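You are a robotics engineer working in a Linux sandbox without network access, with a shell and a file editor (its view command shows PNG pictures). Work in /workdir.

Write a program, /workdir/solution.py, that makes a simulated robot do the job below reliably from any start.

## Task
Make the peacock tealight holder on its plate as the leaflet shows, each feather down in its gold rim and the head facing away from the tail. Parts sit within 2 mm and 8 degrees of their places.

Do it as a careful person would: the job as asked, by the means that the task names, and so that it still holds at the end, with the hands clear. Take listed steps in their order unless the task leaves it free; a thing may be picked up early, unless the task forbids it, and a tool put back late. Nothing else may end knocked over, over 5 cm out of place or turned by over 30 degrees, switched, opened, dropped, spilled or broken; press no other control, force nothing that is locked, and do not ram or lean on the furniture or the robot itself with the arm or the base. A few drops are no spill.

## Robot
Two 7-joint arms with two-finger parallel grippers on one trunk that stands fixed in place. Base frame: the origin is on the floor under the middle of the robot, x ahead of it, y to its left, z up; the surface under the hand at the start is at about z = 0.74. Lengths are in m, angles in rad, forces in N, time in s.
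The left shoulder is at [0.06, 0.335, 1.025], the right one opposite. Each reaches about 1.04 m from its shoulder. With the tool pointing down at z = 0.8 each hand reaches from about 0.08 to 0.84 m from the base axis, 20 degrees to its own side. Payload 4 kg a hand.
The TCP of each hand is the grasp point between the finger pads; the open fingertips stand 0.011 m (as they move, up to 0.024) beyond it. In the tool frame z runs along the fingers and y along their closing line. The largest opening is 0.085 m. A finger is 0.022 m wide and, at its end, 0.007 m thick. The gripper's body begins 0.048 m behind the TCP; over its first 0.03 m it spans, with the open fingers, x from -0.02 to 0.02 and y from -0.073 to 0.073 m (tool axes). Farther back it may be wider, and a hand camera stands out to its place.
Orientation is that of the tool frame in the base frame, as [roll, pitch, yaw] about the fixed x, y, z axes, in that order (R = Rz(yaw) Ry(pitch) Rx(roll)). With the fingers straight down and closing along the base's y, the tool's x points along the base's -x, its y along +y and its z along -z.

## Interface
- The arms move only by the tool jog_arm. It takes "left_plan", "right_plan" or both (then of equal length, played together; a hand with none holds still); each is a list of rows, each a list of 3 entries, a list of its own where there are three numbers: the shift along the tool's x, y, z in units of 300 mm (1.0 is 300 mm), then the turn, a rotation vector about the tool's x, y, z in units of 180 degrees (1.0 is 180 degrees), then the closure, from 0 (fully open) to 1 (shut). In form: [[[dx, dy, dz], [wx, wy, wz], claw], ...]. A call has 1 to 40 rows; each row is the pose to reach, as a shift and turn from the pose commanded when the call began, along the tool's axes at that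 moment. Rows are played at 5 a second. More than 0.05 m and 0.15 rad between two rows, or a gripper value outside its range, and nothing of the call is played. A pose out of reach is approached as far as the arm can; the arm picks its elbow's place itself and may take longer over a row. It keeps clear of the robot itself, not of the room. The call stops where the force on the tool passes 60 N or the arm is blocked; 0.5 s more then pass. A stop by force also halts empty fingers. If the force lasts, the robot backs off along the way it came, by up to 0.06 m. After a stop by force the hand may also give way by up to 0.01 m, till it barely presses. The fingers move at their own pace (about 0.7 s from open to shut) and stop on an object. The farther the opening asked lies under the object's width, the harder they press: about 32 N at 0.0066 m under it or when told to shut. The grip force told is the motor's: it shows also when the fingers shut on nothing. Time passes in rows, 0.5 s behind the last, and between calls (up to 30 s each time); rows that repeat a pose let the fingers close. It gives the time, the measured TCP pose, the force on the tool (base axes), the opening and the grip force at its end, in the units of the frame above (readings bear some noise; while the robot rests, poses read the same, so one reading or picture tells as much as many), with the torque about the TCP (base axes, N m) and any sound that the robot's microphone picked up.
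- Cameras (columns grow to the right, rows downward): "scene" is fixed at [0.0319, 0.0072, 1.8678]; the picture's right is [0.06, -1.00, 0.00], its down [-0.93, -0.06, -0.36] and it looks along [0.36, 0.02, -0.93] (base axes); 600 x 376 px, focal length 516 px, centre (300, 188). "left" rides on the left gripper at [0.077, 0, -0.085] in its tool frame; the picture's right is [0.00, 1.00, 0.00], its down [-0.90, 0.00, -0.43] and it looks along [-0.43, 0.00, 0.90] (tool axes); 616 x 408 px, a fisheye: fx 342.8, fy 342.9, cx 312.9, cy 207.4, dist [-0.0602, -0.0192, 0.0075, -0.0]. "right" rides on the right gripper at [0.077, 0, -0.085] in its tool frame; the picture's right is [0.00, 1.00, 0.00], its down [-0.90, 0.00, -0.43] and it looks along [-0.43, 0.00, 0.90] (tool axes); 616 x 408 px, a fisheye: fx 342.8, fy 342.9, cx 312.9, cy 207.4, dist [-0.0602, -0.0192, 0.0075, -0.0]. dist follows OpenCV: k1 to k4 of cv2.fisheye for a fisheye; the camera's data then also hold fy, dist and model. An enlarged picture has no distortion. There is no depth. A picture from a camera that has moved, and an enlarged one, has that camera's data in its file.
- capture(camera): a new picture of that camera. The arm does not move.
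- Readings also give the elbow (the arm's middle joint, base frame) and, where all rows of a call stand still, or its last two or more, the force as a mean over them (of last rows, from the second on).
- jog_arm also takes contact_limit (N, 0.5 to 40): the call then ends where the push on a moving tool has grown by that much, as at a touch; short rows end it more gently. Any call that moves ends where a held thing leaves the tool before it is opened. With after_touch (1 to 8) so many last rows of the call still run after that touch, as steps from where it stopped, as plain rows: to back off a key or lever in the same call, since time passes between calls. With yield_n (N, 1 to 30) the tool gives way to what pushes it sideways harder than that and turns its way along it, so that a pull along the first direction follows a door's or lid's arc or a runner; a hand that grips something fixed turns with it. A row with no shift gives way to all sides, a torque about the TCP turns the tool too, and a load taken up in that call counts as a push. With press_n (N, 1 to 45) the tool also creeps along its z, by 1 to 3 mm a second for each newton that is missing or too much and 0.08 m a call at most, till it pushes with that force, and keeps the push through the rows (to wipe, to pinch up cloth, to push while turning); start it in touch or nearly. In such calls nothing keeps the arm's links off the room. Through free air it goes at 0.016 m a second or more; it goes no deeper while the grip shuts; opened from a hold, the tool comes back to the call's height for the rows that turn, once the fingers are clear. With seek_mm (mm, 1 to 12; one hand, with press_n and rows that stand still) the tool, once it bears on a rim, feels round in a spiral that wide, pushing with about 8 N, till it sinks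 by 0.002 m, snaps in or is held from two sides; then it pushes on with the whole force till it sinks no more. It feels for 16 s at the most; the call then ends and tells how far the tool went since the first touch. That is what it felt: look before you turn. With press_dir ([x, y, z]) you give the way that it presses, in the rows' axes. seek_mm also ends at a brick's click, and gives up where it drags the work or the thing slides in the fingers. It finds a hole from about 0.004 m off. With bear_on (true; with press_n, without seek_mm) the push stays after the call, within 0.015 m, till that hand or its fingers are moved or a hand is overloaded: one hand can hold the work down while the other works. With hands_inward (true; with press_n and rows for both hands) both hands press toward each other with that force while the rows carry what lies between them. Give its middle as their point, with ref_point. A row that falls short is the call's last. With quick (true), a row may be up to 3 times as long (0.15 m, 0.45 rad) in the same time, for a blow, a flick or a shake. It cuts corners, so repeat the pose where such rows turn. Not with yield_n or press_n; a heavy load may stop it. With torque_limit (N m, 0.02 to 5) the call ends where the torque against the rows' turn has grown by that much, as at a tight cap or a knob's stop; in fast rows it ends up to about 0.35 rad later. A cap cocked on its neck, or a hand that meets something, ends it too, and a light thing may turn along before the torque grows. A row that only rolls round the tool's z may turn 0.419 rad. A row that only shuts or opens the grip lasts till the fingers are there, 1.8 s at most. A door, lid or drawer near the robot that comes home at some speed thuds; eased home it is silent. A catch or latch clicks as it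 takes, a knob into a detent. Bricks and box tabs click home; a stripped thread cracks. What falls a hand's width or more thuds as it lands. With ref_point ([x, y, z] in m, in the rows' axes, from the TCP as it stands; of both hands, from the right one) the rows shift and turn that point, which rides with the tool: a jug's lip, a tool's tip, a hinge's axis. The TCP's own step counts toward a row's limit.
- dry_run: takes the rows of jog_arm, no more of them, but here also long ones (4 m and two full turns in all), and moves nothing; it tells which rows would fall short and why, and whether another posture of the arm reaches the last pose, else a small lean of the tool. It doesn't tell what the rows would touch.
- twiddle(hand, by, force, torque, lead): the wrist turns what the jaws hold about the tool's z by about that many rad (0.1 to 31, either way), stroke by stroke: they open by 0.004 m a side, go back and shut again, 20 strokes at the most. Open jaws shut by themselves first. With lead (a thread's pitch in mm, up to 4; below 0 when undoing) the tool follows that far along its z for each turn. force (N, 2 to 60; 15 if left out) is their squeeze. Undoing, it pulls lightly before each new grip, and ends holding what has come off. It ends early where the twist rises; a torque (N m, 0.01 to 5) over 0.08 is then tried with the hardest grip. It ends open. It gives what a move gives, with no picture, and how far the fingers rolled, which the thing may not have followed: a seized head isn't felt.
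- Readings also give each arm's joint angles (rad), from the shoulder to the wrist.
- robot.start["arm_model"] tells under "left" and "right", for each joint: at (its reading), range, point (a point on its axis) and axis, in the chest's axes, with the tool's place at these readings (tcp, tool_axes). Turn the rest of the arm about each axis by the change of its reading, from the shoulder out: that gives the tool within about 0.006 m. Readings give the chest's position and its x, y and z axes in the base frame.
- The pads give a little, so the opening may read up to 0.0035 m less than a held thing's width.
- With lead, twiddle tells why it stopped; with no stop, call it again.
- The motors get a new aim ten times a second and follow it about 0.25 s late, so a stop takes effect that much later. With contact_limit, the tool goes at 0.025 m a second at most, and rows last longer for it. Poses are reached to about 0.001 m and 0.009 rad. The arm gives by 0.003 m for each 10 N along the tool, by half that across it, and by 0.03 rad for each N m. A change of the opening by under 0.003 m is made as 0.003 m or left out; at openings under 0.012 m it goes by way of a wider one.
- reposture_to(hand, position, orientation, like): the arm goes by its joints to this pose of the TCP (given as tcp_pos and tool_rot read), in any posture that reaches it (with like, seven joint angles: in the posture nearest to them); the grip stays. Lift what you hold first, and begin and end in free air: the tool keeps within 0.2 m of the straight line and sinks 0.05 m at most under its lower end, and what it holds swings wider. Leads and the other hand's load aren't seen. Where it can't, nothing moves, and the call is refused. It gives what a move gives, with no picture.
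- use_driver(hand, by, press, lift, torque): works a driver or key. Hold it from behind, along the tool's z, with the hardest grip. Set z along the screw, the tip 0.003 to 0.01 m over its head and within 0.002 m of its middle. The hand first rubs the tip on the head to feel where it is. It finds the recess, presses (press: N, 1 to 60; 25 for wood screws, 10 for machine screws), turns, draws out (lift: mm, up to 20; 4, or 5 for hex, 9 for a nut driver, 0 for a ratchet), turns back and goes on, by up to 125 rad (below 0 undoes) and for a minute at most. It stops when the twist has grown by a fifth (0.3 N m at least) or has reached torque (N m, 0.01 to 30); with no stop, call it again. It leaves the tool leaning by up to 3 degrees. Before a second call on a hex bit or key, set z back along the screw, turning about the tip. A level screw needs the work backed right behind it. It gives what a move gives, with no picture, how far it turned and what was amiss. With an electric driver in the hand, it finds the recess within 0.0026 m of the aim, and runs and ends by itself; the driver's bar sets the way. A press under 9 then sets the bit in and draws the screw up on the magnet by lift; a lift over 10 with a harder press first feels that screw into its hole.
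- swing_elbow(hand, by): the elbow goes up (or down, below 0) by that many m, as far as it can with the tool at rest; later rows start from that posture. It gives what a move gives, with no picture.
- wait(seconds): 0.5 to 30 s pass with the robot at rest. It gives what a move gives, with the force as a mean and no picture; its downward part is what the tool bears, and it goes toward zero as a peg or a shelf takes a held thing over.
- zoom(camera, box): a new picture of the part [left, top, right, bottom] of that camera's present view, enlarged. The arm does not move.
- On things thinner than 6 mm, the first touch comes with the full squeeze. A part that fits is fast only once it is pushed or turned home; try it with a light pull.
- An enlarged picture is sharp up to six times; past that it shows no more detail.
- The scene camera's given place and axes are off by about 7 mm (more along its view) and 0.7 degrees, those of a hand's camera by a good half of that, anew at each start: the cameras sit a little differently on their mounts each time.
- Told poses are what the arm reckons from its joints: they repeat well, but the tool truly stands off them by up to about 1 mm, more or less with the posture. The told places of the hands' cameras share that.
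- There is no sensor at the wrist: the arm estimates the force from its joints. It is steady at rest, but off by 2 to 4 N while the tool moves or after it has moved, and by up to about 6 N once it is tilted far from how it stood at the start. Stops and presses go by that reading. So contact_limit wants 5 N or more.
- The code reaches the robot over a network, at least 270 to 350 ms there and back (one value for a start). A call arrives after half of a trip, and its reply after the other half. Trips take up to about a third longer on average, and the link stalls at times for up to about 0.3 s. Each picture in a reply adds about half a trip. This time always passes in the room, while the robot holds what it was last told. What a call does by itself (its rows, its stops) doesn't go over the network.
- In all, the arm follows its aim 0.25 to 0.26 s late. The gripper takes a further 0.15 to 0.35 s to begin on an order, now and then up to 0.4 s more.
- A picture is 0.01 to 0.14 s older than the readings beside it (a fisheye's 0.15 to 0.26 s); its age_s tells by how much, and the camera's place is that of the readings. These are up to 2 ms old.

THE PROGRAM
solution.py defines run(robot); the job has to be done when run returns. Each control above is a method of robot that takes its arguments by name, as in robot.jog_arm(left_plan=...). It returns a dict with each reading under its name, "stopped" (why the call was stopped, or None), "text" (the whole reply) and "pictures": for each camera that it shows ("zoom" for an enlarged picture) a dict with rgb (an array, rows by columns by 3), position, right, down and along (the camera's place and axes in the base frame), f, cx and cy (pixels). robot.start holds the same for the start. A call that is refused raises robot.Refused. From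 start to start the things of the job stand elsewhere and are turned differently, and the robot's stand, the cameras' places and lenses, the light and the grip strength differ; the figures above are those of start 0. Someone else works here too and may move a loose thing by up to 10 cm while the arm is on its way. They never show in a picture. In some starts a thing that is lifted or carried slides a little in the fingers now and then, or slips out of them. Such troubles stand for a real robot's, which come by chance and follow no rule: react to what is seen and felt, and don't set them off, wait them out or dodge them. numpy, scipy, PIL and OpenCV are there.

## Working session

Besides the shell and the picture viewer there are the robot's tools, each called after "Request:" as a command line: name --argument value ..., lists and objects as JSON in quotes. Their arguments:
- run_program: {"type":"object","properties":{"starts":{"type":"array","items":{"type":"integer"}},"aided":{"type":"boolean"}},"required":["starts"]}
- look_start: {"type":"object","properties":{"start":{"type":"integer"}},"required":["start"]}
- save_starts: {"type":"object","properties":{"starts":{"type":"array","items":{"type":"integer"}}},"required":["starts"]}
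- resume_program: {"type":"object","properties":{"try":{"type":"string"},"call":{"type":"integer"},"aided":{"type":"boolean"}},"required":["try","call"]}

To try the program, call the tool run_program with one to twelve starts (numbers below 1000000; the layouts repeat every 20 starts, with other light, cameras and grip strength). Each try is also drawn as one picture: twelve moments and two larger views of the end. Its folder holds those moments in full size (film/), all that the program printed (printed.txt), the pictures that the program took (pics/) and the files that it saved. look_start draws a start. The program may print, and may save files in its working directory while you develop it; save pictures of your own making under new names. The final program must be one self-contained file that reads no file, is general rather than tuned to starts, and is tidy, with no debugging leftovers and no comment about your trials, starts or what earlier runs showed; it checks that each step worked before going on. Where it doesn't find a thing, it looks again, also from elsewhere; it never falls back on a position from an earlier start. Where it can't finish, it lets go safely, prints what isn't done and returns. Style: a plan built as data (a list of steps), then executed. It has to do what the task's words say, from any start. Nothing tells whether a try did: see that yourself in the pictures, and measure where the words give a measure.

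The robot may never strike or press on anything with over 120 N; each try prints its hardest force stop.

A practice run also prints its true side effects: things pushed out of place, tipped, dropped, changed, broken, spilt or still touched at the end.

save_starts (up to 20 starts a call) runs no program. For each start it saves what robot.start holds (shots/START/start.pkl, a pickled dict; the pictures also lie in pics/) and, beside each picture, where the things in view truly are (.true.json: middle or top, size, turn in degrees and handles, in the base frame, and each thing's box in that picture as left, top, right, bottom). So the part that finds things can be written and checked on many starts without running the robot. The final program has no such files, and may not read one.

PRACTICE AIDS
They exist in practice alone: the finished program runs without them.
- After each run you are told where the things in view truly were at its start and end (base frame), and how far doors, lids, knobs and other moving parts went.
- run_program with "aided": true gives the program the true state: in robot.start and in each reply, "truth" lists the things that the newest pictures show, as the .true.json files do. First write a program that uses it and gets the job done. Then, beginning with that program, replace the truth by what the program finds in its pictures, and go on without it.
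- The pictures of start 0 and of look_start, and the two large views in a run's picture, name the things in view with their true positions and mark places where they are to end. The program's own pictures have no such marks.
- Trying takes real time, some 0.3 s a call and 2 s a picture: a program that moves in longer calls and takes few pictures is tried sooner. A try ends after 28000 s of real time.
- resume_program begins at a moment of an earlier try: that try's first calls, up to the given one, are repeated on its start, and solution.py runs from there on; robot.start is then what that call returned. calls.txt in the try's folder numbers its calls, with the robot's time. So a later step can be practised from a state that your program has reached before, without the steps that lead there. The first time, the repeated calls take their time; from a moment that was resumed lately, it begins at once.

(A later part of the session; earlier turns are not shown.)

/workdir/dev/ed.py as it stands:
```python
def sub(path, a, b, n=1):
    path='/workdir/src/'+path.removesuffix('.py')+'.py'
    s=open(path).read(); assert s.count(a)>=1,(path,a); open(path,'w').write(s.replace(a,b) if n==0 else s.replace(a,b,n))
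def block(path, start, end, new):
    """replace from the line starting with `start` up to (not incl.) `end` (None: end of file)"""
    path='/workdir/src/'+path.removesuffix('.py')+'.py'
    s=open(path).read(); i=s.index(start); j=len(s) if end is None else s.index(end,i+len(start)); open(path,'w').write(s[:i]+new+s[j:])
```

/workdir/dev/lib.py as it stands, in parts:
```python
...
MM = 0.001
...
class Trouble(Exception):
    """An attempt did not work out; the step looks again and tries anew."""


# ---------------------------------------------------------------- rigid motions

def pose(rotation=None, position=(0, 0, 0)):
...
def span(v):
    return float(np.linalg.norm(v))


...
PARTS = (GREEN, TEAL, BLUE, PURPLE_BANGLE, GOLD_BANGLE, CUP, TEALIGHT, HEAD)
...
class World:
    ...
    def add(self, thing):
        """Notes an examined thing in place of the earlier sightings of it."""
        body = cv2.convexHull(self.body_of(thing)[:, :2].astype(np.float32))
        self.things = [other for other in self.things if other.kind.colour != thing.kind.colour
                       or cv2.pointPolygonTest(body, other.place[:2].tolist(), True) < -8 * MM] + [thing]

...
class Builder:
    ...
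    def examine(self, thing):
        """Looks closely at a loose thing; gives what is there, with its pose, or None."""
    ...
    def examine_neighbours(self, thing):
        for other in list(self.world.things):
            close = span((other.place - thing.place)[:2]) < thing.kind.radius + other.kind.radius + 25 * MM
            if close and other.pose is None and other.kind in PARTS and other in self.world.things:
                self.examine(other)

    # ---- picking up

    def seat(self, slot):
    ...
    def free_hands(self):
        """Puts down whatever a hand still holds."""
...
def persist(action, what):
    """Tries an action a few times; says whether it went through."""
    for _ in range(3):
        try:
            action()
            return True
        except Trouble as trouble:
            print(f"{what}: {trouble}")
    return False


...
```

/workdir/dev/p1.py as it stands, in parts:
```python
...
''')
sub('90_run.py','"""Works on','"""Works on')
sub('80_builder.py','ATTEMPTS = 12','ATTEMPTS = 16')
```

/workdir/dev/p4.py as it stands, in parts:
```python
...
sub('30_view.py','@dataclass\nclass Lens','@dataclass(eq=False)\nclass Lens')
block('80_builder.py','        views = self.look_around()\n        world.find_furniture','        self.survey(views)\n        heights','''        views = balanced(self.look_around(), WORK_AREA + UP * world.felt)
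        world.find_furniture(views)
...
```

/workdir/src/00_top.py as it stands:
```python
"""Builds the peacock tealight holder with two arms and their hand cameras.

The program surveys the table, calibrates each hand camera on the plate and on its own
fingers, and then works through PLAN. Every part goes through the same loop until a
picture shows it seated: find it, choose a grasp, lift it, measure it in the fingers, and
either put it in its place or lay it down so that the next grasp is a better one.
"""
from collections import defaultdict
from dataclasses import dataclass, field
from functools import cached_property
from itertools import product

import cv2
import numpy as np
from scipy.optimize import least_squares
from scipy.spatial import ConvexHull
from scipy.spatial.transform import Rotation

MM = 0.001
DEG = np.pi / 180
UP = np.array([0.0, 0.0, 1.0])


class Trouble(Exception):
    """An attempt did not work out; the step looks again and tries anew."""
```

```bash
cd /workdir/dev; for r in 040_start196 040_start182 040_start189 040_start180 040_start187 040_start194; do echo $r; grep "inspect.*\(bangle\|cup\|tealight\|head\)" ../runs/$r/trace.txt | sed 's/  */ /g; s/\] [0-9. ]* TRUE/] TRUE/' | cut -c1-170; done
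```

```text
040_start196
[ 554 1083] inspect purple bangle number 1 on the post: True [ 0.3 -0.5 -0. 0. 0. -0.5] TRUE purple silk [-0.7 0. 4.4] yaw355 tilt0 
[ 587 1133] inspect gold bangle number 2 on the post: True [ 0.8 0.9 -0. 0. 0. -1. ] TRUE gold silk ba [-0.4 1.8 4.4] yaw257 tilt0 
[ 620 1182] inspect purple bangle number 3 on the post: True [ 0.2 -0.4 0. 0. 0. -0.9] TRUE purple silk [-0.5 -0.1 4.4] yaw206 tilt0 
[ 646 1223] inspect candle cup in the post: True [-0. -0.6 0. -0. 0. 16.4] TRUE candle cup [-0.4 -0.3 9.7] yaw86 tilt0 
[ 672 1262] inspect tealight in the cup: True [-0.1 -0.2 0. 0. -0. -6.2] TRUE tealight [-0.4 1.2 7.4] yaw200 tilt0 
[ 699 1313] inspect peacock head in its socket: True [ 0.1 -0.2 0. 0. -0. -0.6] TRUE peacock head [ 4.3 -1.2 39.4] yaw92 tilt0 
040_start182
[ 467 898] inspect purple bangle number 1 on the post: False [ 0.1 0.1 21.1 7.8 15.8 3.8] TRUE purple silk [ 0.1 -0.1 25.5] yaw89 tilt17 
[ 471 904] inspect purple bangle number 1 on the post: False [ 0.1 0. 21.2 7.6 16. 4.7] TRUE purple silk [-0. -0.1 25.5] yaw89 tilt17 
[ 481 926] inspect purple bangle number 1 on the post: True [-1.1 0.9 -0. -0. -0. -0.4] TRUE purple silk [-2.1 1.8 4.5] yaw90 tilt0 
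[ 511 976] inspect gold bangle number 2 on the post: False [-0.2 0.2 10.5 12.7 6.9 0.5] TRUE purple silk [-0.5 0.3 -5.5] yaw90 tilt0 
[ 515 981] inspect gold bangle number 2 on the post: False [-0.2 0.3 11. 13.6 7. 1.3] TRUE purple silk [-1.1 0.2 -5.5] yaw90 tilt0 
[ 525 1003] inspect gold bangle number 2 on the post: True [-0.4 1. 0. -0. 0. -0.2] TRUE gold silk ba [-0.8 -0. 4.5] yaw32 tilt0 
[ 562 1054] inspect purple bangle number 3 on the post: True [ 0. -0. 0. -0. -0. -0.] TRUE purple silk [ 0.2 -0.9 4.5] yaw-89 tilt0 
[ 600 1105] inspect candle cup in the post: True [ 0.2 0.1 0. -0. -0. 3.5] TRUE candle cup [ 0.1 -1. 9.8] yaw178 tilt0 
[ 626 1142] inspect tealight in the cup: True [ 0.9 -0.1 0.2 -0.8 -1.9 -21.1] TRUE tealight [ 0.9 -0.6 7.5] yaw-122 tilt0 
[ 652 1193] inspect peacock head in its socket: True [ 0.1 0.1 0. 0. -0. -0.4] TRUE peacock head [ 4.5 0.7 39.5] yaw90 tilt0 
040_start189
[ 683 1388] inspect purple bangle number 1 on the post: False [-0.1 0.1 20.9 11. 12.4 -1.6] TRUE purple silk [ 0.5 -0.5 25.1] yaw176 tilt17 
[ 687 1394] inspect purple bangle number 1 on the post: False [ 0.1 -0.1 21.7 13.8 14.4 -1.1] TRUE purple silk [ 0.2 -0.5 25.1] yaw176 tilt17 
[ 697 1417] inspect purple bangle number 1 on the post: True [-0.8 0.8 -0. -0. 0. -0.8] TRUE purple silk [-1.4 1.7 4.1] yaw175 tilt0 
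[ 729 1490] inspect gold bangle number 2 on the post: True [-0.7 0.2 -0. 0. -0. -0.3] TRUE gold silk ba [-1.2 0.5 4.1] yaw-55 tilt0 
[ 756 1532] inspect purple bangle number 3 on the post: True [ 0.3 0.2 0. -0. 0. -0.8] TRUE purple silk [-0.2 0.8 4.1] yaw-106 tilt0 
[ 783 1575] inspect candle cup in the post: True [ 0.3 -0.2 0. -0. -0. 1.7] TRUE candle cup [-0.2 0.6 9.4] yaw-84 tilt0 
[ 815 1627] inspect tealight in the cup: True [ 0.2 0.3 0.6 0.2 -2.5 7.1] TRUE tealight [-0.8 -0.8 7.1] yaw118 tilt0 
[ 843 1700] inspect peacock head in its socket: True [-0.2 0.1 0. 0. -0. 2.7] TRUE peacock head [ 3.3 1.6 39.1] yaw-267 tilt0 
040_start180
[ 526 1074] inspect purple bangle number 1 on the post: True [ 0.2 -0.8 -0. 0. -0. -0.6] TRUE purple silk [ 0.6 -2.1 4.5] yaw92 tilt0 
[ 552 1112] inspect gold bangle number 2 on the post: False [ 0.2 -0.1 11.1 7.4 16.9 4.9] TRUE purple silk [ 0.6 -2.5 -5.5] yaw92 tilt0 
[ 556 1118] inspect gold bangle number 2 on the post: False [ 0.2 -0. 11. 6.5 17. 4.3] TRUE purple silk [ 0.6 -2.4 -5.5] yaw92 tilt0 
[ 566 1139] inspect gold bangle number 2 on the post: True [-0.8 0.9 -0. -0. -0. -0.3] TRUE gold silk ba [-0.4 -0.4 4.5] yaw-2 tilt0 
[ 599 1188] inspect purple bangle number 3 on the post: True [ 0.1 0.1 1.2 3.4 -2.5 0.3] TRUE purple silk [0.8 0.4 4.5] yaw-142 tilt0 
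[ 629 1243] inspect candle cup in the post: True [ 0.6 0.3 0. 0. -0. -15.4] TRUE candle cup [ 1.6 -1.3 9.8] yaw-102 tilt0 
[ 657 1290] inspect tealight in the cup: True [ 0.2 -0.2 0.3 1.2 1.9 -3.4] TRUE tealight [ 0.3 -1.5 7.5] yaw-173 tilt0 
[ 689 1349] inspect peacock head in its socket: True [-0. 0.3 0. 0. -0. 1.2] TRUE peacock head [ 3.1 -0.1 39.5] yaw-270 tilt0 
040_start187
[ 511 991] inspect purple bangle number 1 on the post: False [-0.1 0.2 21.2 15.1 -7.5 -0.4] TRUE purple silk [-0.6 -2. 26. ] yaw92 tilt17 
[ 515 997] inspect purple bangle number 1 on the post: False [-0.1 0.1 21.2 15.3 -7.4 -1.1] TRUE purple silk [-0.7 -1.8 26. ] yaw92 tilt17 
[ 525 1017] inspect purple bangle number 1 on the post: True [ 0.9 0.8 0. -0. 0. 1.5] TRUE purple silk [ 1.5 -0.3 5. ] yaw90 tilt0 
[ 558 1078] inspect gold bangle number 2 on the post: False [ -0.1 -0.4 10.9 -4. -17.5 3.9] TRUE purple silk [-0.1 2.4 -5. ] yaw90 tilt0 
[ 562 1084] inspect gold bangle number 2 on the post: False [ -0.1 -0.4 11. -4. -17.5 3.9] TRUE purple silk [ 0.1 2.4 -5. ] yaw90 tilt0 
[ 572 1104] inspect gold bangle number 2 on the post: True [ 0.9 -0.2 0. 0. -0. -0.8] TRUE gold silk ba [-0.3 1.3 5. ] yaw49 tilt0 
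[ 599 1144] inspect purple bangle number 3 on the post: True [-0.3 -0.1 0. 0. -0. -1.1] TRUE purple silk [-1.1 0.8 5. ] yaw7 tilt0 
[ 627 1186] inspect candle cup in the post: True [ 0.2 0.5 0. 0. -0. -3.1] TRUE candle cup [-1. 0.8 10.3] yaw101 tilt0 
[ 656 1226] inspect tealight in the cup: True [ -0.5 -0. 0.5 0.9 1.4 -12.2] TRUE tealight [-1.3 1. 8. ] yaw-38 tilt0 
[ 684 1281] inspect peacock head in its socket: True [ 0.1 0.6 0. 0. -0. 1. ] TRUE peacock head [ 5.6 -1. 40. ] yaw-269 tilt0 
040_start194
[ 70 213] inspect small green feather in inner rim 1: True [-0.1 -0.3 -0.1 0.5 -0.4 -1.1] TRUE candle cup [-154.7 31.2 -2. ] yaw-191 tilt0 
[ 445 883] inspect purple bangle number 1 on the post: False [-0. 0.1 20.5 17.3 -0.3 3.2] TRUE purple silk [-1. -1.2 26. ] yaw23 tilt18 
[ 449 889] inspect purple bangle number 1 on the post: False [-0.1 0.1 20.6 18.7 -1.5 2.8] TRUE purple silk [-0.6 -0.7 26. ] yaw23 tilt18 
[ 459 911] inspect purple bangle number 1 on the post: True [ 0.5 1.1 -0. -0. -0. 0.4] TRUE purple silk [-1. 1.3 5. ] yaw21 tilt0 
[ 487 954] inspect gold bangle number 2 on the post: False [ 0. -0.1 11.1 -12.4 11.6 0. ] TRUE purple silk [-0.8 0.8 -5. ] yaw21 tilt0 
[ 491 960] inspect gold bangle number 2 on the post: False [ -0. -0. 10.9 -10.5 12.6 0.2] TRUE purple silk [-1. 1.4 -5. ] yaw21 tilt0 
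[ 501 981] inspect gold bangle number 2 on the post: True [-0.5 -0.8 -0. 0. -0. -0.2] TRUE gold silk ba [-1.5 -0.8 5. ] yaw-125 tilt0 
[ 588 1116] inspect purple bangle number 3 on the post: True [ 0.1 -0.4 0. 0. 0. -0.2] TRUE purple silk [-1. 0.2 5. ] yaw-128 tilt0 
[ 615 1157] inspect candle cup in the post: True [-0.2 0.5 0. -0. -0. 5. ] TRUE candle cup [-0.8 1.4 10.3] yaw-87 tilt0 
[ 644 1209] inspect tealight in the cup: True [-0.4 -0. 0.2 -1.4 2.7 5. ] TRUE tealight [-0.9 1. 8. ] yaw-31 tilt0 
[ 674 1268] inspect peacock head in its socket: True [-0.2 0.2 0. 0. -0. 0.2] TRUE peacock head [ 5.1 -0.2 40. ] yaw-270 tilt0 
```

```bash
cd /workdir/dev; cat > e.py <<'E'
from ed import *
sub('80_builder.py','''            if close and other.pose is None and other.kind in PARTS and other in self.world.things:
                self.examine(other)
''','''            if close and other.pose is None and other.kind in PARTS and other in self.world.things:
                found = self.examine(other)
                if found and span(found.place - thing.place) < 3 * MM:      # only a second sighting of the same part
                    self.world.add(thing)
''')
sub('00_top.py','''    """An attempt did not work out; the step looks again and tries anew."""
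''','''    """An attempt did not work out; the step looks again and tries anew."""


SETBACKS = (Trouble, ValueError, cv2.error)     # the last two come from pictures that yield no usable geometry
''')
sub('90_run.py','''        except Trouble as trouble:
            print(f"{what}: {trouble}")''','''        except SETBACKS as trouble:
            print(f"{what}: {trouble}")''')
sub('90_run.py','''        except Trouble as trouble:
            print(f"{slot}: {trouble}")
            builder.free_hands()''','''        except SETBACKS as trouble:
            print(f"{slot}: {trouble}")
            persist(builder.free_hands, "letting go")''')
E
PYTHONPATH=$PYTHONPATH:. python e.py; cd ..; ./build.sh dev/trace.py; python -m pyflakes dev/lib.py 2>&1 | head; awk 'length>135' dev/lib.py | wc -l; awk '{ if (length>m) m=length } END {print m}' dev/lib.py
cat > dev/judge.py <<'E'
"""judge.py < reply text: measures the true end places against the plate"""
import sys,re,numpy as np
def judge(line):
    T=[(n.strip(),np.array(eval(p))*1000,float(a)) for n,p,a in re.findall(r'([a-z ]+) middle (\[[^\]]*\]), turned (-?[\d.]+)',line)]
    plate=[t for t in T if 'plate' in t[0]][0]; tail=np.radians(plate[2]+90)
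    d=lambda a:np.array([np.cos(a),np.sin(a),0]); post=plate[1]-17.5*d(tail); out=[]
    for n,p,a in T:
        if 'plate' in n: continue
        if 'feather' in n:
            angs={'green':(-76,-38,0,38,76),'teal':(-90,-30,30,90),'blue':(-60,0,60)}[n.split()[1]]; r=62.3 if 'green' in n else 98.3
            c=[(post+r*d(tail+np.radians(g)),np.degrees(tail)+g,769) for g in angs]
        elif 'head' in n: c=[(post-66*d(tail),plate[2],803)]
        else: c=[(post,a,z) for z in {'purple':(768,788),'gold':(778,),'candle':(794,),'tealight':(806,)}[n.split()[0]]]
        out.append(min((np.hypot(np.linalg.norm((p-q)[:2]),p[2]-z),abs((a-y+180)%360-180),n) for q,y,z in c))
    return max(out),max(out,key=lambda o:o[1]),len(out)
for line in sys.stdin:
    if 'middle' in line:
        a,b,n=judge(line); print(f'{n} parts; worst {a[0]:.1f} mm ({a[2]}), worst {b[1]:.0f} deg ({b[2]})')
E
grep -rl "truly" runs/040_start196 | head
```

```text
python3.13: No module named pyflakes
2
140
```

Request:
run_program --starts '[261,263,264,265,266,268,270,271,272,273,275,277]'

```text
start 261: the program ran to its end; ended at 1106 s after 602 calls; force stops 0; side effects: none; picture: runs/041_start261/film.png
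truly, at the start (base frame, m): peacock plate middle [0.413, -0.175, 0.772], turned -90.0 degrees; purple silk bangle middle [0.242, -0.163, 0.754], turned 149.0 degrees; gold silk bangle middle [0.254, -0.282, 0.756], turned -10.0 degrees; purple silk bangle middle [0.451, -0.538, 0.752], turned 149.0 degrees; candle cup middle [0.339, -0.377, 0.761], turned -124.0 degrees; tealight middle [0.58, -0.436, 0.748], turned -164.0 degrees; peacock head middle [0.392, -0.45, 0.791], turned -142.0 degrees; large teal feather middle [0.532, 0.006, 0.757], turned 38.0 degrees; large blue feather middle [0.559, 0.069, 0.749], turned -110.0 degrees; large teal feather middle [0.488, 0.096, 0.757], turned -75.0 degrees; large blue feather middle [0.406, -0.006, 0.757], turned 142.0 degrees; large teal feather middle [0.423, 0.221, 0.746], turned -50.0 degrees; large blue feather middle [0.278, 0.222, 0.746], turned 111.0 degrees; large teal feather middle [0.266, -0.01, 0.757], turned 82.0 degrees; small green feather middle [0.339, 0.011, 0.757], turned 131.0 degrees; small green feather middle [0.34, 0.076, 0.757], turned 11.0 degrees
truly, at the end (base frame, m): peacock plate middle [0.413, -0.175, 0.772], turned -90.0 degrees; purple silk bangle middle [0.395, -0.175, 0.768], turned 150.0 degrees; gold silk bangle middle [0.395, -0.176, 0.778], turned -10.0 degrees; purple silk bangle middle [0.395, -0.175, 0.788], turned 149.0 degrees; candle cup middle [0.396, -0.175, 0.794], turned -124.0 degrees; tealight middle [0.395, -0.175, 0.806], turned -165.0 degrees; peacock head middle [0.329, -0.174, 0.803], turned -90.0 degrees; large teal feather middle [0.48, -0.224, 0.769], turned -31.0 degrees; large blue feather middle [0.493, -0.175, 0.769], turned 0.0 degrees; large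 teal feather middle [0.48, -0.125, 0.769], turned 31.0 degrees; large blue feather middle [0.444, -0.26, 0.769], turned -60.0 degrees; large teal feather middle [0.395, -0.076, 0.769], turned 89.0 degrees; large blue feather middle [0.445, -0.09, 0.769], turned 61.0 degrees; large teal feather middle [0.395, -0.273, 0.769], turned -90.0 degrees; small green feather middle [0.444, -0.213, 0.769], turned -38.0 degrees; small green feather middle [0.458, -0.175, 0.769], turned -1.0 degrees
The peacock tealight holder is finished.
calls 602 sim 1105 cpu 81 real 893

start 263: the program ran to its end; ended at 1171 s after 634 calls; force stops 0; side effects: none; picture: runs/041_start263/film.png
truly, at the start (base frame, m): peacock plate middle [0.513, -0.075, 0.772], turned -90.0 degrees; purple silk bangle middle [0.382, -0.299, 0.756], turned 29.0 degrees; gold silk bangle middle [0.374, -0.408, 0.756], turned 34.0 degrees; purple silk bangle middle [0.495, -0.365, 0.756], turned -90.0 degrees; candle cup middle [0.48, -0.282, 0.761], turned -123.0 degrees; tealight middle [0.652, -0.355, 0.755], turned -32.0 degrees; peacock head middle [0.546, -0.459, 0.78], turned 104.0 degrees; large teal feather middle [0.617, 0.123, 0.757], turned 0.0 degrees; large blue feather middle [0.553, 0.166, 0.757], turned -78.0 degrees; large teal feather middle [0.376, 0.3, 0.746], turned -51.0 degrees; large blue feather middle [0.376, -0.1, 0.757], turned 87.0 degrees; large teal feather middle [0.586, 0.311, 0.746], turned -13.0 degrees; large blue feather middle [0.505, 0.319, 0.746], turned 134.0 degrees; large teal feather middle [0.352, 0.146, 0.757], turned 48.0 degrees; small green feather middle [0.322, 0.019, 0.746], turned -102.0 degrees; small green feather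 middle [0.415, 0.169, 0.757], turned -107.0 degrees
truly, at the end (base frame, m): peacock plate middle [0.513, -0.075, 0.772], turned -90.0 degrees; purple silk bangle middle [0.495, -0.074, 0.768], turned 30.0 degrees; gold silk bangle middle [0.494, -0.075, 0.778], turned 33.0 degrees; purple silk bangle middle [0.495, -0.075, 0.788], turned -88.0 degrees; candle cup middle [0.496, -0.075, 0.794], turned -123.0 degrees; tealight middle [0.496, -0.074, 0.806], turned -29.0 degrees; peacock head middle [0.429, -0.075, 0.803], turned -87.0 degrees; large teal feather middle [0.581, -0.124, 0.769], turned -30.0 degrees; large blue feather middle [0.593, -0.074, 0.769], turned 0.0 degrees; large teal feather middle [0.495, 0.023, 0.769], turned 89.0 degrees; large blue feather middle [0.545, -0.16, 0.769], turned -60.0 degrees; large teal feather middle [0.58, -0.026, 0.769], turned 30.0 degrees; large blue feather middle [0.544, 0.01, 0.769], turned 60.0 degrees; large teal feather middle [0.495, -0.173, 0.769], turned -90.0 degrees; small green feather middle [0.51, -0.015, 0.769], turned 76.0 degrees; small green feather middle [0.545, -0.113, 0.769], turned -39.0 degrees
The peacock tealight holder is finished.
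calls 634 sim 1171 cpu 82 real 939

start 264: the program ran to its end; ended at 1371 s after 737 calls; force stops 0; side effects: none; picture: runs/041_start264/film.png
truly, at the start (base frame, m): peacock plate middle [0.463, -0.075, 0.772], turned -90.0 degrees; purple silk bangle middle [0.293, -0.157, 0.754], turned -177.0 degrees; gold silk bangle middle [0.296, -0.061, 0.756], turned 180.0 degrees; purple silk bangle middle [0.437, -0.471, 0.745], turned 114.0 degrees; candle cup middle [0.434, -0.286, 0.761], turned 87.0 degrees; tealight middle [0.525, -0.284, 0.759], turned -126.0 degrees; peacock head middle [0.537, -0.441, 0.78], turned -135.0 degrees; large teal feather middle [0.668, 0.168, 0.746], turned 137.0 degrees; large blue feather middle [0.544, 0.165, 0.757], turned 12.0 degrees; large teal feather middle [0.355, 0.289, 0.749], turned 168.0 degrees; large blue feather middle [0.454, 0.08, 0.757], turned 16.0 degrees; large teal feather middle [0.483, 0.288, 0.75], turned -43.0 degrees; large blue feather middle [0.404, 0.267, 0.757], turned 169.0 degrees; large teal feather middle [0.31, 0.082, 0.757], turned 3.0 degrees; small green feather middle [0.285, 0.196, 0.746], turned 53.0 degrees; small green feather middle [0.332, 0.166, 0.757], turned 19.0 degrees
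truly, at the end (base frame, m): peacock plate middle [0.462, -0.075, 0.772], turned -90.0 degrees; purple silk bangle middle [0.445, -0.076, 0.768], turned -173.0 degrees; gold silk bangle middle [0.444, -0.075, 0.778], turned 176.0 degrees; purple silk bangle middle [0.445, -0.075, 0.788], turned 115.0 degrees; candle cup middle [0.445, -0.075, 0.794], turned 85.0 degrees; tealight middle [0.445, -0.075, 0.806], turned -126.0 degrees; peacock head middle [0.379, -0.075, 0.803], turned -90.0 degrees; large teal feather middle [0.445, -0.173, 0.769], turned -90.0 degrees; large blue feather middle [0.542, -0.075, 0.769], turned 0.0 degrees; large teal feather middle [0.445, 0.023, 0.769], turned 90.0 degrees; large blue feather middle [0.494, -0.16, 0.769], turned -60.0 degrees; large teal feather middle [0.53, -0.026, 0.769], turned 31.0 degrees; large blue feather middle [0.494, 0.01, 0.769], turned 63.0 degrees; large teal feather middle [0.529, -0.124, 0.769], turned -30.0 degrees; small green feather middle [0.494, -0.036, 0.769], turned 39.0 degrees; small green feather middle [0.495, -0.113, 0.769], turned -39.0 degrees
candle cup in the post: the candle cup is no longer where it was
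The peacock tealight holder is finished.
calls 737 sim 1371 cpu 90 real 1129

start 265: the program ran to its end; ended at 1592 s after 841 calls; force stops 0; side effects: none; picture: runs/041_start265/film.png
truly, at the start (base frame, m): peacock plate middle [0.513, -0.125, 0.772], turned -90.0 degrees; purple silk bangle middle [0.341, -0.324, 0.754], turned 34.0 degrees; gold silk bangle middle [0.386, -0.439, 0.756], turned 94.0 degrees; purple silk bangle middle [0.486, -0.455, 0.756], turned 93.0 degrees; candle cup middle [0.534, -0.31, 0.761], turned -84.0 degrees; tealight middle [0.602, -0.34, 0.759], turned -109.0 degrees; peacock head middle [0.515, -0.391, 0.791], turned -27.0 degrees; large teal feather middle [0.583, 0.055, 0.757], turned 123.0 degrees; large blue feather middle [0.734, 0.101, 0.746], turned 24.0 degrees; large teal feather middle [0.443, 0.272, 0.746], turned 13.0 degrees; large blue feather middle [0.628, 0.201, 0.757], turned 119.0 degrees; large teal feather middle [0.421, 0.197, 0.757], turned 148.0 degrees; large blue feather middle [0.587, 0.27, 0.746], turned -80.0 degrees; large teal feather middle [0.367, -0.011, 0.757], turned -175.0 degrees; small green feather middle [0.529, 0.078, 0.757], turned -41.0 degrees; small green feather middle [0.37, -0.09, 0.757], turned -132.0 degrees
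truly, at the end (base frame, m): peacock plate middle [0.513, -0.125, 0.772], turned -90.0 degrees; purple silk bangle middle [0.496, -0.124, 0.768], turned 33.0 degrees; gold silk bangle middle [0.494, -0.124, 0.778], turned 93.0 degrees; purple silk bangle middle [0.496, -0.124, 0.788], turned 93.0 degrees; candle cup middle [0.495, -0.125, 0.794], turned -84.0 degrees; tealight middle [0.495, -0.125, 0.806], turned -108.0 degrees; peacock head middle [0.429, -0.125, 0.803], turned -90.0 degrees; large teal feather middle [0.496, -0.223, 0.769], turned -91.0 degrees; large blue feather middle [0.593, -0.124, 0.769], turned 1.0 degrees; large teal feather middle [0.495, -0.027, 0.769], turned 90.0 degrees; large blue feather middle [0.545, -0.21, 0.769], turned -60.0 degrees; large teal feather middle [0.58, -0.075, 0.769], turned 30.0 degrees; large blue feather middle [0.544, -0.04, 0.769], turned 62.0 degrees; large teal feather middle [0.58, -0.173, 0.769], turned -33.0 degrees; small green feather middle [0.545, -0.163, 0.769], turned -38.0 degrees; small green feather middle [0.51, -0.185, 0.769], turned -76.0 degrees
small green feather in inner rim 5: the small green feather has moved in the fingers
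peacock head in its socket: the peacock head has moved in the fingers
The peacock tealight holder is finished.
calls 841 sim 1592 cpu 95 real 1276

start 266: the program ran to its end; ended at 1164 s after 643 calls; force stops 0; side effects: none; picture: runs/041_start266/film.png
truly, at the start (base frame, m): peacock plate middle [0.512, 0.025, 0.772], turned -90.0 degrees; purple silk bangle middle [0.343, -0.12, 0.754], turned -176.0 degrees; gold silk bangle middle [0.345, -0.29, 0.755], turned -27.0 degrees; purple silk bangle middle [0.48, -0.301, 0.756], turned -180.0 degrees; candle cup middle [0.492, -0.152, 0.761], turned 81.0 degrees; tealight middle [0.591, -0.143, 0.759], turned 84.0 degrees; peacock head middle [0.589, -0.24, 0.791], turned 6.0 degrees; large teal feather middle [0.747, 0.251, 0.746], turned 46.0 degrees; large blue feather middle [0.622, 0.21, 0.757], turned -50.0 degrees; large teal feather middle [0.403, 0.409, 0.746], turned 30.0 degrees; large blue feather middle [0.618, 0.374, 0.757], turned -117.0 degrees; large teal feather middle [0.494, 0.325, 0.757], turned -121.0 degrees; large blue feather middle [0.437, 0.281, 0.757], turned 41.0 degrees; large teal feather middle [0.437, 0.193, 0.757], turned 172.0 degrees; small green feather middle [0.628, 0.324, 0.757], turned 85.0 degrees; small green feather middle [0.534, 0.225, 0.757], turned 167.0 degrees
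truly, at the end (base frame, m): peacock plate middle [0.513, 0.025, 0.772], turned -90.0 degrees; purple silk bangle middle [0.495, 0.026, 0.768], turned -161.0 degrees; gold silk bangle middle [0.495, 0.026, 0.778], turned -10.0 degrees; purple silk bangle middle [0.495, 0.025, 0.788], turned 179.0 degrees; candle cup middle [0.495, 0.026, 0.794], turned 81.0 degrees; tealight middle [0.495, 0.026, 0.806], turned 84.0 degrees; peacock head middle [0.429, 0.025, 0.803], turned -90.0 degrees; large teal feather middle [0.58, 0.074, 0.769], turned 31.0 degrees; large blue feather middle [0.593, 0.025, 0.769], turned 0.0 degrees; large teal feather middle [0.495, 0.123, 0.769], turned 91.0 degrees; large blue feather middle [0.545, 0.11, 0.769], turned 60.0 degrees; large teal feather middle [0.58, -0.024, 0.769], turned -30.0 degrees; large blue feather middle [0.544, -0.06, 0.769], turned -59.0 degrees; large teal feather middle [0.495, -0.073, 0.769], turned -90.0 degrees; small green feather middle [0.544, 0.064, 0.769], turned 38.0 degrees; small green feather middle [0.544, -0.014, 0.769], turned -38.0 degrees
small green feather in inner rim 3: the side with the gem could not be told
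The peacock tealight holder is finished.
calls 643 sim 1164 cpu 82 real 959

start 268: the program ran to its end; ended at 1231 s after 665 calls; force stops 0; side effects: none; picture: runs/041_start268/film.png
truly, at the start (base frame, m): peacock plate middle [0.513, -0.125, 0.772], turned -90.0 degrees; purple silk bangle middle [0.339, -0.321, 0.753], turned 95.0 degrees; gold silk bangle middle [0.425, -0.397, 0.756], turned 97.0 degrees; purple silk bangle middle [0.536, -0.402, 0.756], turned -94.0 degrees; candle cup middle [0.473, -0.316, 0.761], turned -137.0 degrees; tealight middle [0.68, -0.395, 0.748], turned -7.0 degrees; peacock head middle [0.528, -0.484, 0.78], turned 108.0 degrees; large teal feather middle [0.637, 0.028, 0.757], turned -171.0 degrees; large blue feather middle [0.609, 0.135, 0.757], turned 179.0 degrees; large teal feather middle [0.559, 0.166, 0.757], turned -75.0 degrees; large blue feather middle [0.36, -0.146, 0.757], turned -107.0 degrees; large teal feather middle [0.536, 0.234, 0.75], turned -163.0 degrees; large blue feather middle [0.387, 0.269, 0.746], turned -165.0 degrees; large teal feather middle [0.42, 0.081, 0.757], turned -24.0 degrees; small green feather middle [0.523, 0.086, 0.757], turned -11.0 degrees; small green feather middle [0.463, 0.101, 0.757], turned -81.0 degrees
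truly, at the end (base frame, m): peacock plate middle [0.513, -0.125, 0.772], turned -90.0 degrees; purple silk bangle middle [0.495, -0.124, 0.768], turned 94.0 degrees; gold silk bangle middle [0.495, -0.124, 0.778], turned 97.0 degrees; purple silk bangle middle [0.495, -0.125, 0.788], turned -94.0 degrees; candle cup middle [0.496, -0.125, 0.794], turned -137.0 degrees; tealight middle [0.495, -0.125, 0.806], turned -8.0 degrees; peacock head middle [0.429, -0.125, 0.803], turned -90.0 degrees; large teal feather middle [0.58, -0.174, 0.769], turned -27.0 degrees; large blue feather middle [0.594, -0.125, 0.769], turned 0.0 degrees; large teal feather middle [0.58, -0.076, 0.769], turned 30.0 degrees; large blue feather middle [0.544, -0.21, 0.769], turned -60.0 degrees; large teal feather middle [0.495, -0.027, 0.769], turned 90.0 degrees; large blue feather middle [0.544, -0.04, 0.769], turned 60.0 degrees; large teal feather middle [0.495, -0.223, 0.769], turned -90.0 degrees; small green feather middle [0.509, -0.185, 0.769], turned -76.0 degrees; small green feather middle [0.544, -0.163, 0.769], turned -38.0 degrees
The peacock tealight holder is finished.
calls 665 sim 1231 cpu 83 real 994

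start 270: the program ran to its end; ended at 1428 s after 771 calls; force stops 0; side effects: none; picture: runs/041_start270/film.png
truly, at the start (base frame, m): peacock plate middle [0.513, -0.025, 0.772], turned -90.0 degrees; purple silk bangle middle [0.361, -0.282, 0.756], turned -96.0 degrees; gold silk bangle middle [0.363, -0.375, 0.752], turned -40.0 degrees; purple silk bangle middle [0.507, -0.289, 0.756], turned 93.0 degrees; candle cup middle [0.481, -0.211, 0.761], turned 101.0 degrees; tealight middle [0.621, -0.204, 0.759], turned 98.0 degrees; peacock head middle [0.524, -0.387, 0.78], turned 64.0 degrees; large teal feather middle [0.737, 0.218, 0.746], turned -124.0 degrees; large blue feather middle [0.619, 0.222, 0.757], turned 79.0 degrees; large teal feather middle [0.458, 0.25, 0.757], turned 148.0 degrees; large blue feather middle [0.484, 0.143, 0.757], turned 20.0 degrees; large teal feather middle [0.471, 0.331, 0.753], turned 97.0 degrees; large blue feather middle [0.571, 0.337, 0.749], turned 18.0 degrees; large teal feather middle [0.352, 0.131, 0.757], turned -135.0 degrees; small green feather middle [0.353, 0.067, 0.757], turned -137.0 degrees; small green feather middle [0.351, 0.314, 0.757], turned 39.0 degrees
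truly, at the end (base frame, m): peacock plate middle [0.513, -0.025, 0.772], turned -90.0 degrees; purple silk bangle middle [0.495, -0.025, 0.788], turned -97.0 degrees; gold silk bangle middle [0.495, -0.026, 0.778], turned -41.0 degrees; purple silk bangle middle [0.495, -0.024, 0.768], turned 87.0 degrees; candle cup middle [0.495, -0.025, 0.794], turned 100.0 degrees; tealight middle [0.495, -0.025, 0.806], turned 98.0 degrees; peacock head middle [0.429, -0.025, 0.803], turned -92.0 degrees; large teal feather middle [0.58, 0.025, 0.769], turned 30.0 degrees; large blue feather middle [0.593, -0.025, 0.769], turned 0.0 degrees; large teal feather middle [0.58, -0.074, 0.769], turned -30.0 degrees; large blue feather middle [0.544, -0.11, 0.769], turned -60.0 degrees; large teal feather middle [0.495, 0.073, 0.769], turned 90.0 degrees; large blue feather middle [0.544, 0.06, 0.769], turned 61.0 degrees; large teal feather middle [0.495, -0.122, 0.769], turned -90.0 degrees; small green feather middle [0.511, -0.085, 0.769], turned -76.0 degrees; small green feather middle [0.544, 0.014, 0.769], turned 40.0 degrees
small green feather in inner rim 5: the small green feather is no longer where it was
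The peacock tealight holder is finished.
calls 771 sim 1427 cpu 95 real 1105

start 271: the program ran to its end; ended at 1370 s after 709 calls; force stops 0; side effects: none; picture: runs/041_start271/film.png
truly, at the start (base frame, m): peacock plate middle [0.463, -0.075, 0.772], turned -90.0 degrees; purple silk bangle middle [0.296, -0.069, 0.756], turned -109.0 degrees; gold silk bangle middle [0.364, -0.428, 0.754], turned -79.0 degrees; purple silk bangle middle [0.459, -0.347, 0.756], turned 83.0 degrees; candle cup middle [0.329, -0.347, 0.761], turned -160.0 degrees; tealight middle [0.599, -0.338, 0.756], turned 34.0 degrees; peacock head middle [0.581, -0.469, 0.75], turned -147.0 degrees; large teal feather middle [0.556, 0.179, 0.757], turned 69.0 degrees; large blue feather middle [0.641, 0.191, 0.746], turned -124.0 degrees; large teal feather middle [0.494, 0.25, 0.757], turned 117.0 degrees; large blue feather middle [0.451, 0.105, 0.757], turned 85.0 degrees; large teal feather middle [0.37, 0.196, 0.757], turned 117.0 degrees; large blue feather middle [0.442, 0.315, 0.746], turned 141.0 degrees; large teal feather middle [0.286, 0.065, 0.752], turned -154.0 degrees; small green feather middle [0.452, 0.174, 0.757], turned 143.0 degrees; small green feather middle [0.272, 0.223, 0.746], turned -101.0 degrees
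truly, at the end (base frame, m): peacock plate middle [0.463, -0.075, 0.772], turned -90.0 degrees; purple silk bangle middle [0.444, -0.075, 0.768], turned -113.0 degrees; gold silk bangle middle [0.445, -0.076, 0.778], turned -82.0 degrees; purple silk bangle middle [0.445, -0.075, 0.788], turned 82.0 degrees; candle cup middle [0.445, -0.075, 0.794], turned -161.0 degrees; tealight middle [0.445, -0.076, 0.806], turned 61.0 degrees; peacock head middle [0.379, -0.074, 0.803], turned -90.0 degrees; large teal feather middle [0.445, -0.173, 0.769], turned -91.0 degrees; large blue feather middle [0.543, -0.075, 0.769], turned 0.0 degrees; large teal feather middle [0.445, 0.024, 0.769], turned 90.0 degrees; large blue feather middle [0.495, -0.16, 0.769], turned -60.0 degrees; large teal feather middle [0.53, -0.026, 0.769], turned 30.0 degrees; large blue feather middle [0.494, 0.01, 0.769], turned 60.0 degrees; large teal feather middle [0.53, -0.123, 0.769], turned -28.0 degrees; small green feather middle [0.494, -0.113, 0.769], turned -39.0 degrees; small green feather middle [0.46, -0.015, 0.769], turned 76.0 degrees
peacock head in its socket: the peacock head has moved in the fingers
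The peacock tealight holder is finished.
calls 709 sim 1370 cpu 89 real 1081

start 272: the program ran to its end; ended at 1249 s after 665 calls; force stops 0; side effects: none; picture: runs/041_start272/film.png
truly, at the start (base frame, m): peacock plate middle [0.413, -0.175, 0.772], turned -90.0 degrees; purple silk bangle middle [0.326, -0.351, 0.756], turned -1.0 degrees; gold silk bangle middle [0.26, -0.508, 0.754], turned 167.0 degrees; purple silk bangle middle [0.366, -0.571, 0.745], turned 147.0 degrees; candle cup middle [0.553, -0.519, 0.758], turned 160.0 degrees; tealight middle [0.551, -0.45, 0.755], turned 9.0 degrees; peacock head middle [0.402, -0.465, 0.791], turned 98.0 degrees; large teal feather middle [0.453, 0.055, 0.757], turned -98.0 degrees; large blue feather middle [0.585, 0.077, 0.746], turned 11.0 degrees; large teal feather middle [0.291, 0.105, 0.757], turned -80.0 degrees; large blue feather middle [0.257, 0.003, 0.757], turned -60.0 degrees; large teal feather middle [0.311, 0.222, 0.746], turned 162.0 degrees; large blue feather middle [0.371, 0.222, 0.746], turned 14.0 degrees; large teal feather middle [0.251, -0.114, 0.757], turned 41.0 degrees; small green feather middle [0.534, 0.125, 0.757], turned -28.0 degrees; small green feather middle [0.231, 0.111, 0.746], turned -76.0 degrees
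truly, at the end (base frame, m): peacock plate middle [0.413, -0.174, 0.772], turned -90.0 degrees; purple silk bangle middle [0.394, -0.175, 0.768], turned -1.0 degrees; gold silk bangle middle [0.396, -0.175, 0.778], turned 167.0 degrees; purple silk bangle middle [0.395, -0.174, 0.788], turned 147.0 degrees; candle cup middle [0.395, -0.174, 0.794], turned 161.0 degrees; tealight middle [0.394, -0.174, 0.806], turned 12.0 degrees; peacock head middle [0.329, -0.174, 0.803], turned -90.0 degrees; large teal feather middle [0.48, -0.223, 0.769], turned -31.0 degrees; large blue feather middle [0.493, -0.175, 0.769], turned 1.0 degrees; large teal feather middle [0.48, -0.125, 0.769], turned 30.0 degrees; large blue feather middle [0.444, -0.259, 0.769], turned -60.0 degrees; large teal feather middle [0.395, -0.076, 0.769], turned 89.0 degrees; large blue feather middle [0.444, -0.09, 0.769], turned 61.0 degrees; large teal feather middle [0.395, -0.273, 0.769], turned -90.0 degrees; small green feather middle [0.457, -0.175, 0.769], turned -1.0 degrees; small green feather middle [0.41, -0.114, 0.769], turned 76.0 degrees
The peacock tealight holder is finished.
calls 665 sim 1249 cpu 86 real 983

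start 273: the program ran to its end; ended at 1101 s after 612 calls; force stops 0; side effects: none; picture: runs/041_start273/film.png
truly, at the start (base frame, m): peacock plate middle [0.463, -0.075, 0.772], turned -90.0 degrees; purple silk bangle middle [0.291, -0.199, 0.754], turned -72.0 degrees; gold silk bangle middle [0.318, -0.382, 0.756], turned 158.0 degrees; purple silk bangle middle [0.452, -0.417, 0.756], turned -49.0 degrees; candle cup middle [0.598, -0.432, 0.757], turned 85.0 degrees; tealight middle [0.573, -0.244, 0.759], turned -96.0 degrees; peacock head middle [0.543, -0.385, 0.791], turned 174.0 degrees; large teal feather middle [0.601, 0.175, 0.753], turned -178.0 degrees; large blue feather middle [0.54, 0.097, 0.757], turned -27.0 degrees; large teal feather middle [0.483, 0.287, 0.751], turned 79.0 degrees; large blue feather middle [0.456, 0.087, 0.757], turned -149.0 degrees; large teal feather middle [0.392, 0.322, 0.746], turned 163.0 degrees; large blue feather middle [0.533, 0.281, 0.753], turned -122.0 degrees; large teal feather middle [0.33, 0.096, 0.757], turned -103.0 degrees; small green feather middle [0.385, 0.155, 0.757], turned 48.0 degrees; small green feather middle [0.406, 0.1, 0.757], turned 23.0 degrees
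truly, at the end (base frame, m): peacock plate middle [0.463, -0.075, 0.772], turned -90.0 degrees; purple silk bangle middle [0.445, -0.075, 0.768], turned -71.0 degrees; gold silk bangle middle [0.445, -0.075, 0.778], turned 156.0 degrees; purple silk bangle middle [0.445, -0.075, 0.788], turned -49.0 degrees; candle cup middle [0.445, -0.075, 0.794], turned 85.0 degrees; tealight middle [0.445, -0.076, 0.806], turned -96.0 degrees; peacock head middle [0.379, -0.075, 0.803], turned -90.0 degrees; large teal feather middle [0.445, -0.172, 0.769], turned -91.0 degrees; large blue feather middle [0.543, -0.075, 0.769], turned 0.0 degrees; large teal feather middle [0.53, -0.026, 0.769], turned 30.0 degrees; large blue feather middle [0.494, -0.16, 0.769], turned -60.0 degrees; large teal feather middle [0.53, -0.124, 0.769], turned -30.0 degrees; large blue feather middle [0.494, 0.01, 0.769], turned 60.0 degrees; large teal feather middle [0.445, 0.023, 0.769], turned 91.0 degrees; small green feather middle [0.494, -0.037, 0.769], turned 38.0 degrees; small green feather middle [0.508, -0.075, 0.769], turned 0.0 degrees
large teal feather in outer rim 3: the large teal feather is no longer where it was
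solution.py:2368: UserWarning: Gimbal lock detected. Setting third angle to zero since it is not possible to uniquely determine all angles.
  wrap(Builder, 'choose_grasp', lambda r, b, t, s, **k: f"{'IGNORING ' if k else ''}{r[0].side} {'seat' if r[1].seats else 'move'} {gr(r[1])} tool {rpy(t.pose@r[1].tool)}" if r[0] else 'none')
large teal feather in outer rim 7: the large teal feather is no longer where it was
large teal feather in outer rim 7: the side with the gem could not be told
The peacock tealight holder is finished.
calls 612 sim 1101 cpu 80 real 925

start 275: the program ran to its end; ended at 1228 s after 679 calls; force stops 0; side effects: none; picture: runs/041_start275/film.png
truly, at the start (base frame, m): peacock plate middle [0.413, -0.175, 0.772], turned -90.0 degrees; purple silk bangle middle [0.234, -0.353, 0.752], turned 43.0 degrees; gold silk bangle middle [0.26, -0.45, 0.756], turned -16.0 degrees; purple silk bangle middle [0.389, -0.497, 0.756], turned -24.0 degrees; candle cup middle [0.55, -0.508, 0.759], turned 82.0 degrees; tealight middle [0.496, -0.336, 0.759], turned 0.0 degrees; peacock head middle [0.488, -0.501, 0.791], turned -173.0 degrees; large teal feather middle [0.582, 0.084, 0.746], turned 147.0 degrees; large blue feather middle [0.527, 0.027, 0.757], turned -155.0 degrees; large teal feather middle [0.435, 0.211, 0.746], turned 67.0 degrees; large blue feather middle [0.304, 0.012, 0.757], turned 42.0 degrees; large teal feather middle [0.492, 0.215, 0.746], turned 79.0 degrees; large blue feather middle [0.315, 0.184, 0.746], turned 153.0 degrees; large teal feather middle [0.418, 0.02, 0.757], turned -135.0 degrees; small green feather middle [0.265, 0.135, 0.757], turned -62.0 degrees; small green feather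 middle [0.259, 0.068, 0.757], turned -98.0 degrees
truly, at the end (base frame, m): peacock plate middle [0.413, -0.175, 0.772], turned -90.0 degrees; purple silk bangle middle [0.396, -0.175, 0.768], turned 43.0 degrees; gold silk bangle middle [0.395, -0.174, 0.778], turned -14.0 degrees; purple silk bangle middle [0.395, -0.175, 0.788], turned -26.0 degrees; candle cup middle [0.395, -0.175, 0.794], turned 80.0 degrees; tealight middle [0.395, -0.175, 0.806], turned -1.0 degrees; peacock head middle [0.329, -0.175, 0.803], turned -92.0 degrees; large teal feather middle [0.48, -0.224, 0.769], turned -30.0 degrees; large blue feather middle [0.444, -0.26, 0.769], turned -61.0 degrees; large teal feather middle [0.395, -0.077, 0.769], turned 90.0 degrees; large blue feather middle [0.493, -0.176, 0.769], turned 0.0 degrees; large teal feather middle [0.48, -0.126, 0.769], turned 30.0 degrees; large blue feather middle [0.444, -0.09, 0.769], turned 60.0 degrees; large teal feather middle [0.395, -0.274, 0.769], turned -90.0 degrees; small green feather middle [0.41, -0.115, 0.769], turned 76.0 degrees; small green feather middle [0.458, -0.175, 0.769], turned 0.0 degrees
large blue feather in outer rim 6: the fingers did not close on the large blue feather
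candle cup in the post: no clear way was found for the right arm
The peacock tealight holder is finished.
calls 679 sim 1228 cpu 94 real 1002

start 277: the program ran to its end; ended at 1243 s after 663 calls; force stops 0; side effects: none; picture: runs/041_start277/film.png
truly, at the start (base frame, m): peacock plate middle [0.463, -0.125, 0.772], turned -90.0 degrees; purple silk bangle middle [0.306, -0.33, 0.756], turned -7.0 degrees; gold silk bangle middle [0.325, -0.449, 0.756], turned -87.0 degrees; purple silk bangle middle [0.445, -0.415, 0.756], turned -90.0 degrees; candle cup middle [0.424, -0.34, 0.761], turned -34.0 degrees; tealight middle [0.545, -0.315, 0.759], turned -90.0 degrees; peacock head middle [0.496, -0.498, 0.78], turned 75.0 degrees; large teal feather middle [0.635, 0.128, 0.746], turned -42.0 degrees; large blue feather middle [0.578, 0.096, 0.757], turned 89.0 degrees; large teal feather middle [0.43, 0.192, 0.757], turned 172.0 degrees; large blue feather middle [0.552, 0.227, 0.755], turned 90.0 degrees; large teal feather middle [0.427, 0.269, 0.746], turned 0.0 degrees; large blue feather middle [0.33, 0.22, 0.757], turned -34.0 degrees; large teal feather middle [0.59, 0.196, 0.757], turned 86.0 degrees; small green feather middle [0.453, 0.031, 0.757], turned -80.0 degrees; small green feather middle [0.329, 0.023, 0.757], turned -174.0 degrees
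truly, at the end (base frame, m): peacock plate middle [0.463, -0.125, 0.772], turned -90.0 degrees; purple silk bangle middle [0.444, -0.126, 0.768], turned -4.0 degrees; gold silk bangle middle [0.446, -0.125, 0.778], turned -90.0 degrees; purple silk bangle middle [0.445, -0.125, 0.788], turned -93.0 degrees; candle cup middle [0.446, -0.124, 0.794], turned -34.0 degrees; tealight middle [0.446, -0.124, 0.806], turned -90.0 degrees; peacock head middle [0.379, -0.125, 0.803], turned -92.0 degrees; large teal feather middle [0.445, -0.223, 0.769], turned -90.0 degrees; large blue feather middle [0.495, -0.21, 0.769], turned -61.0 degrees; large teal feather middle [0.53, -0.174, 0.769], turned -30.0 degrees; large blue feather middle [0.543, -0.125, 0.769], turned 0.0 degrees; large teal feather middle [0.445, -0.027, 0.769], turned 90.0 degrees; large blue feather middle [0.494, -0.04, 0.769], turned 60.0 degrees; large teal feather middle [0.531, -0.076, 0.769], turned 30.0 degrees; small green feather middle [0.46, -0.185, 0.769], turned -76.0 degrees; small green feather middle [0.495, -0.163, 0.769], turned -38.0 degrees
The peacock tealight holder is finished.
calls 663 sim 1242 cpu 85 real 985
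```

```bash
cd /workdir; ls runs/041_start261/pics | tail -8; tail -12 runs/041_start261/calls.txt; cat > dev/sheet.py <<'E'
"""sheet.py RUN...: the last overall picture of the plate of each run"""
import sys,glob,cv2,numpy as np
ims=[]
for r in sys.argv[1:]:
    p=sorted(glob.glob(f'/workdir/runs/{r}/pics/*zoom*.png'),key=lambda s:int(s.split('/')[-1].split('_')[0]))[-1]
    im=cv2.imread(p); im=cv2.resize(im,(400,400),interpolation=cv2.INTER_AREA); cv2.putText(im,r[9:],(5,22),0,0.7,(0,255,255),2); ims.append(im)
while len(ims)%4: ims.append(0*ims[0])
cv2.imwrite('/tmp/sheet.png',np.vstack([np.hstack(ims[i:i+4]) for i in range(0,len(ims),4)]))
E
python dev/sheet.py $(ls runs | grep ^041)
```

```text
645_zoom.json
645_zoom.png
647_zoom.json
647_zoom.png
649_zoom.json
649_zoom.png
651_zoom.json
651_zoom.png
591 1085.1 s zoom
592 1088.0 s reposture_to
593 1088.3 s zoom
594 1091.2 s reposture_to
595 1091.6 s zoom
596 1094.1 s reposture_to
597 1094.5 s zoom
598 1098.0 s reposture_to
599 1098.3 s zoom
600 1100.8 s reposture_to
601 1101.1 s zoom
602 1105.4 s reposture_to
```

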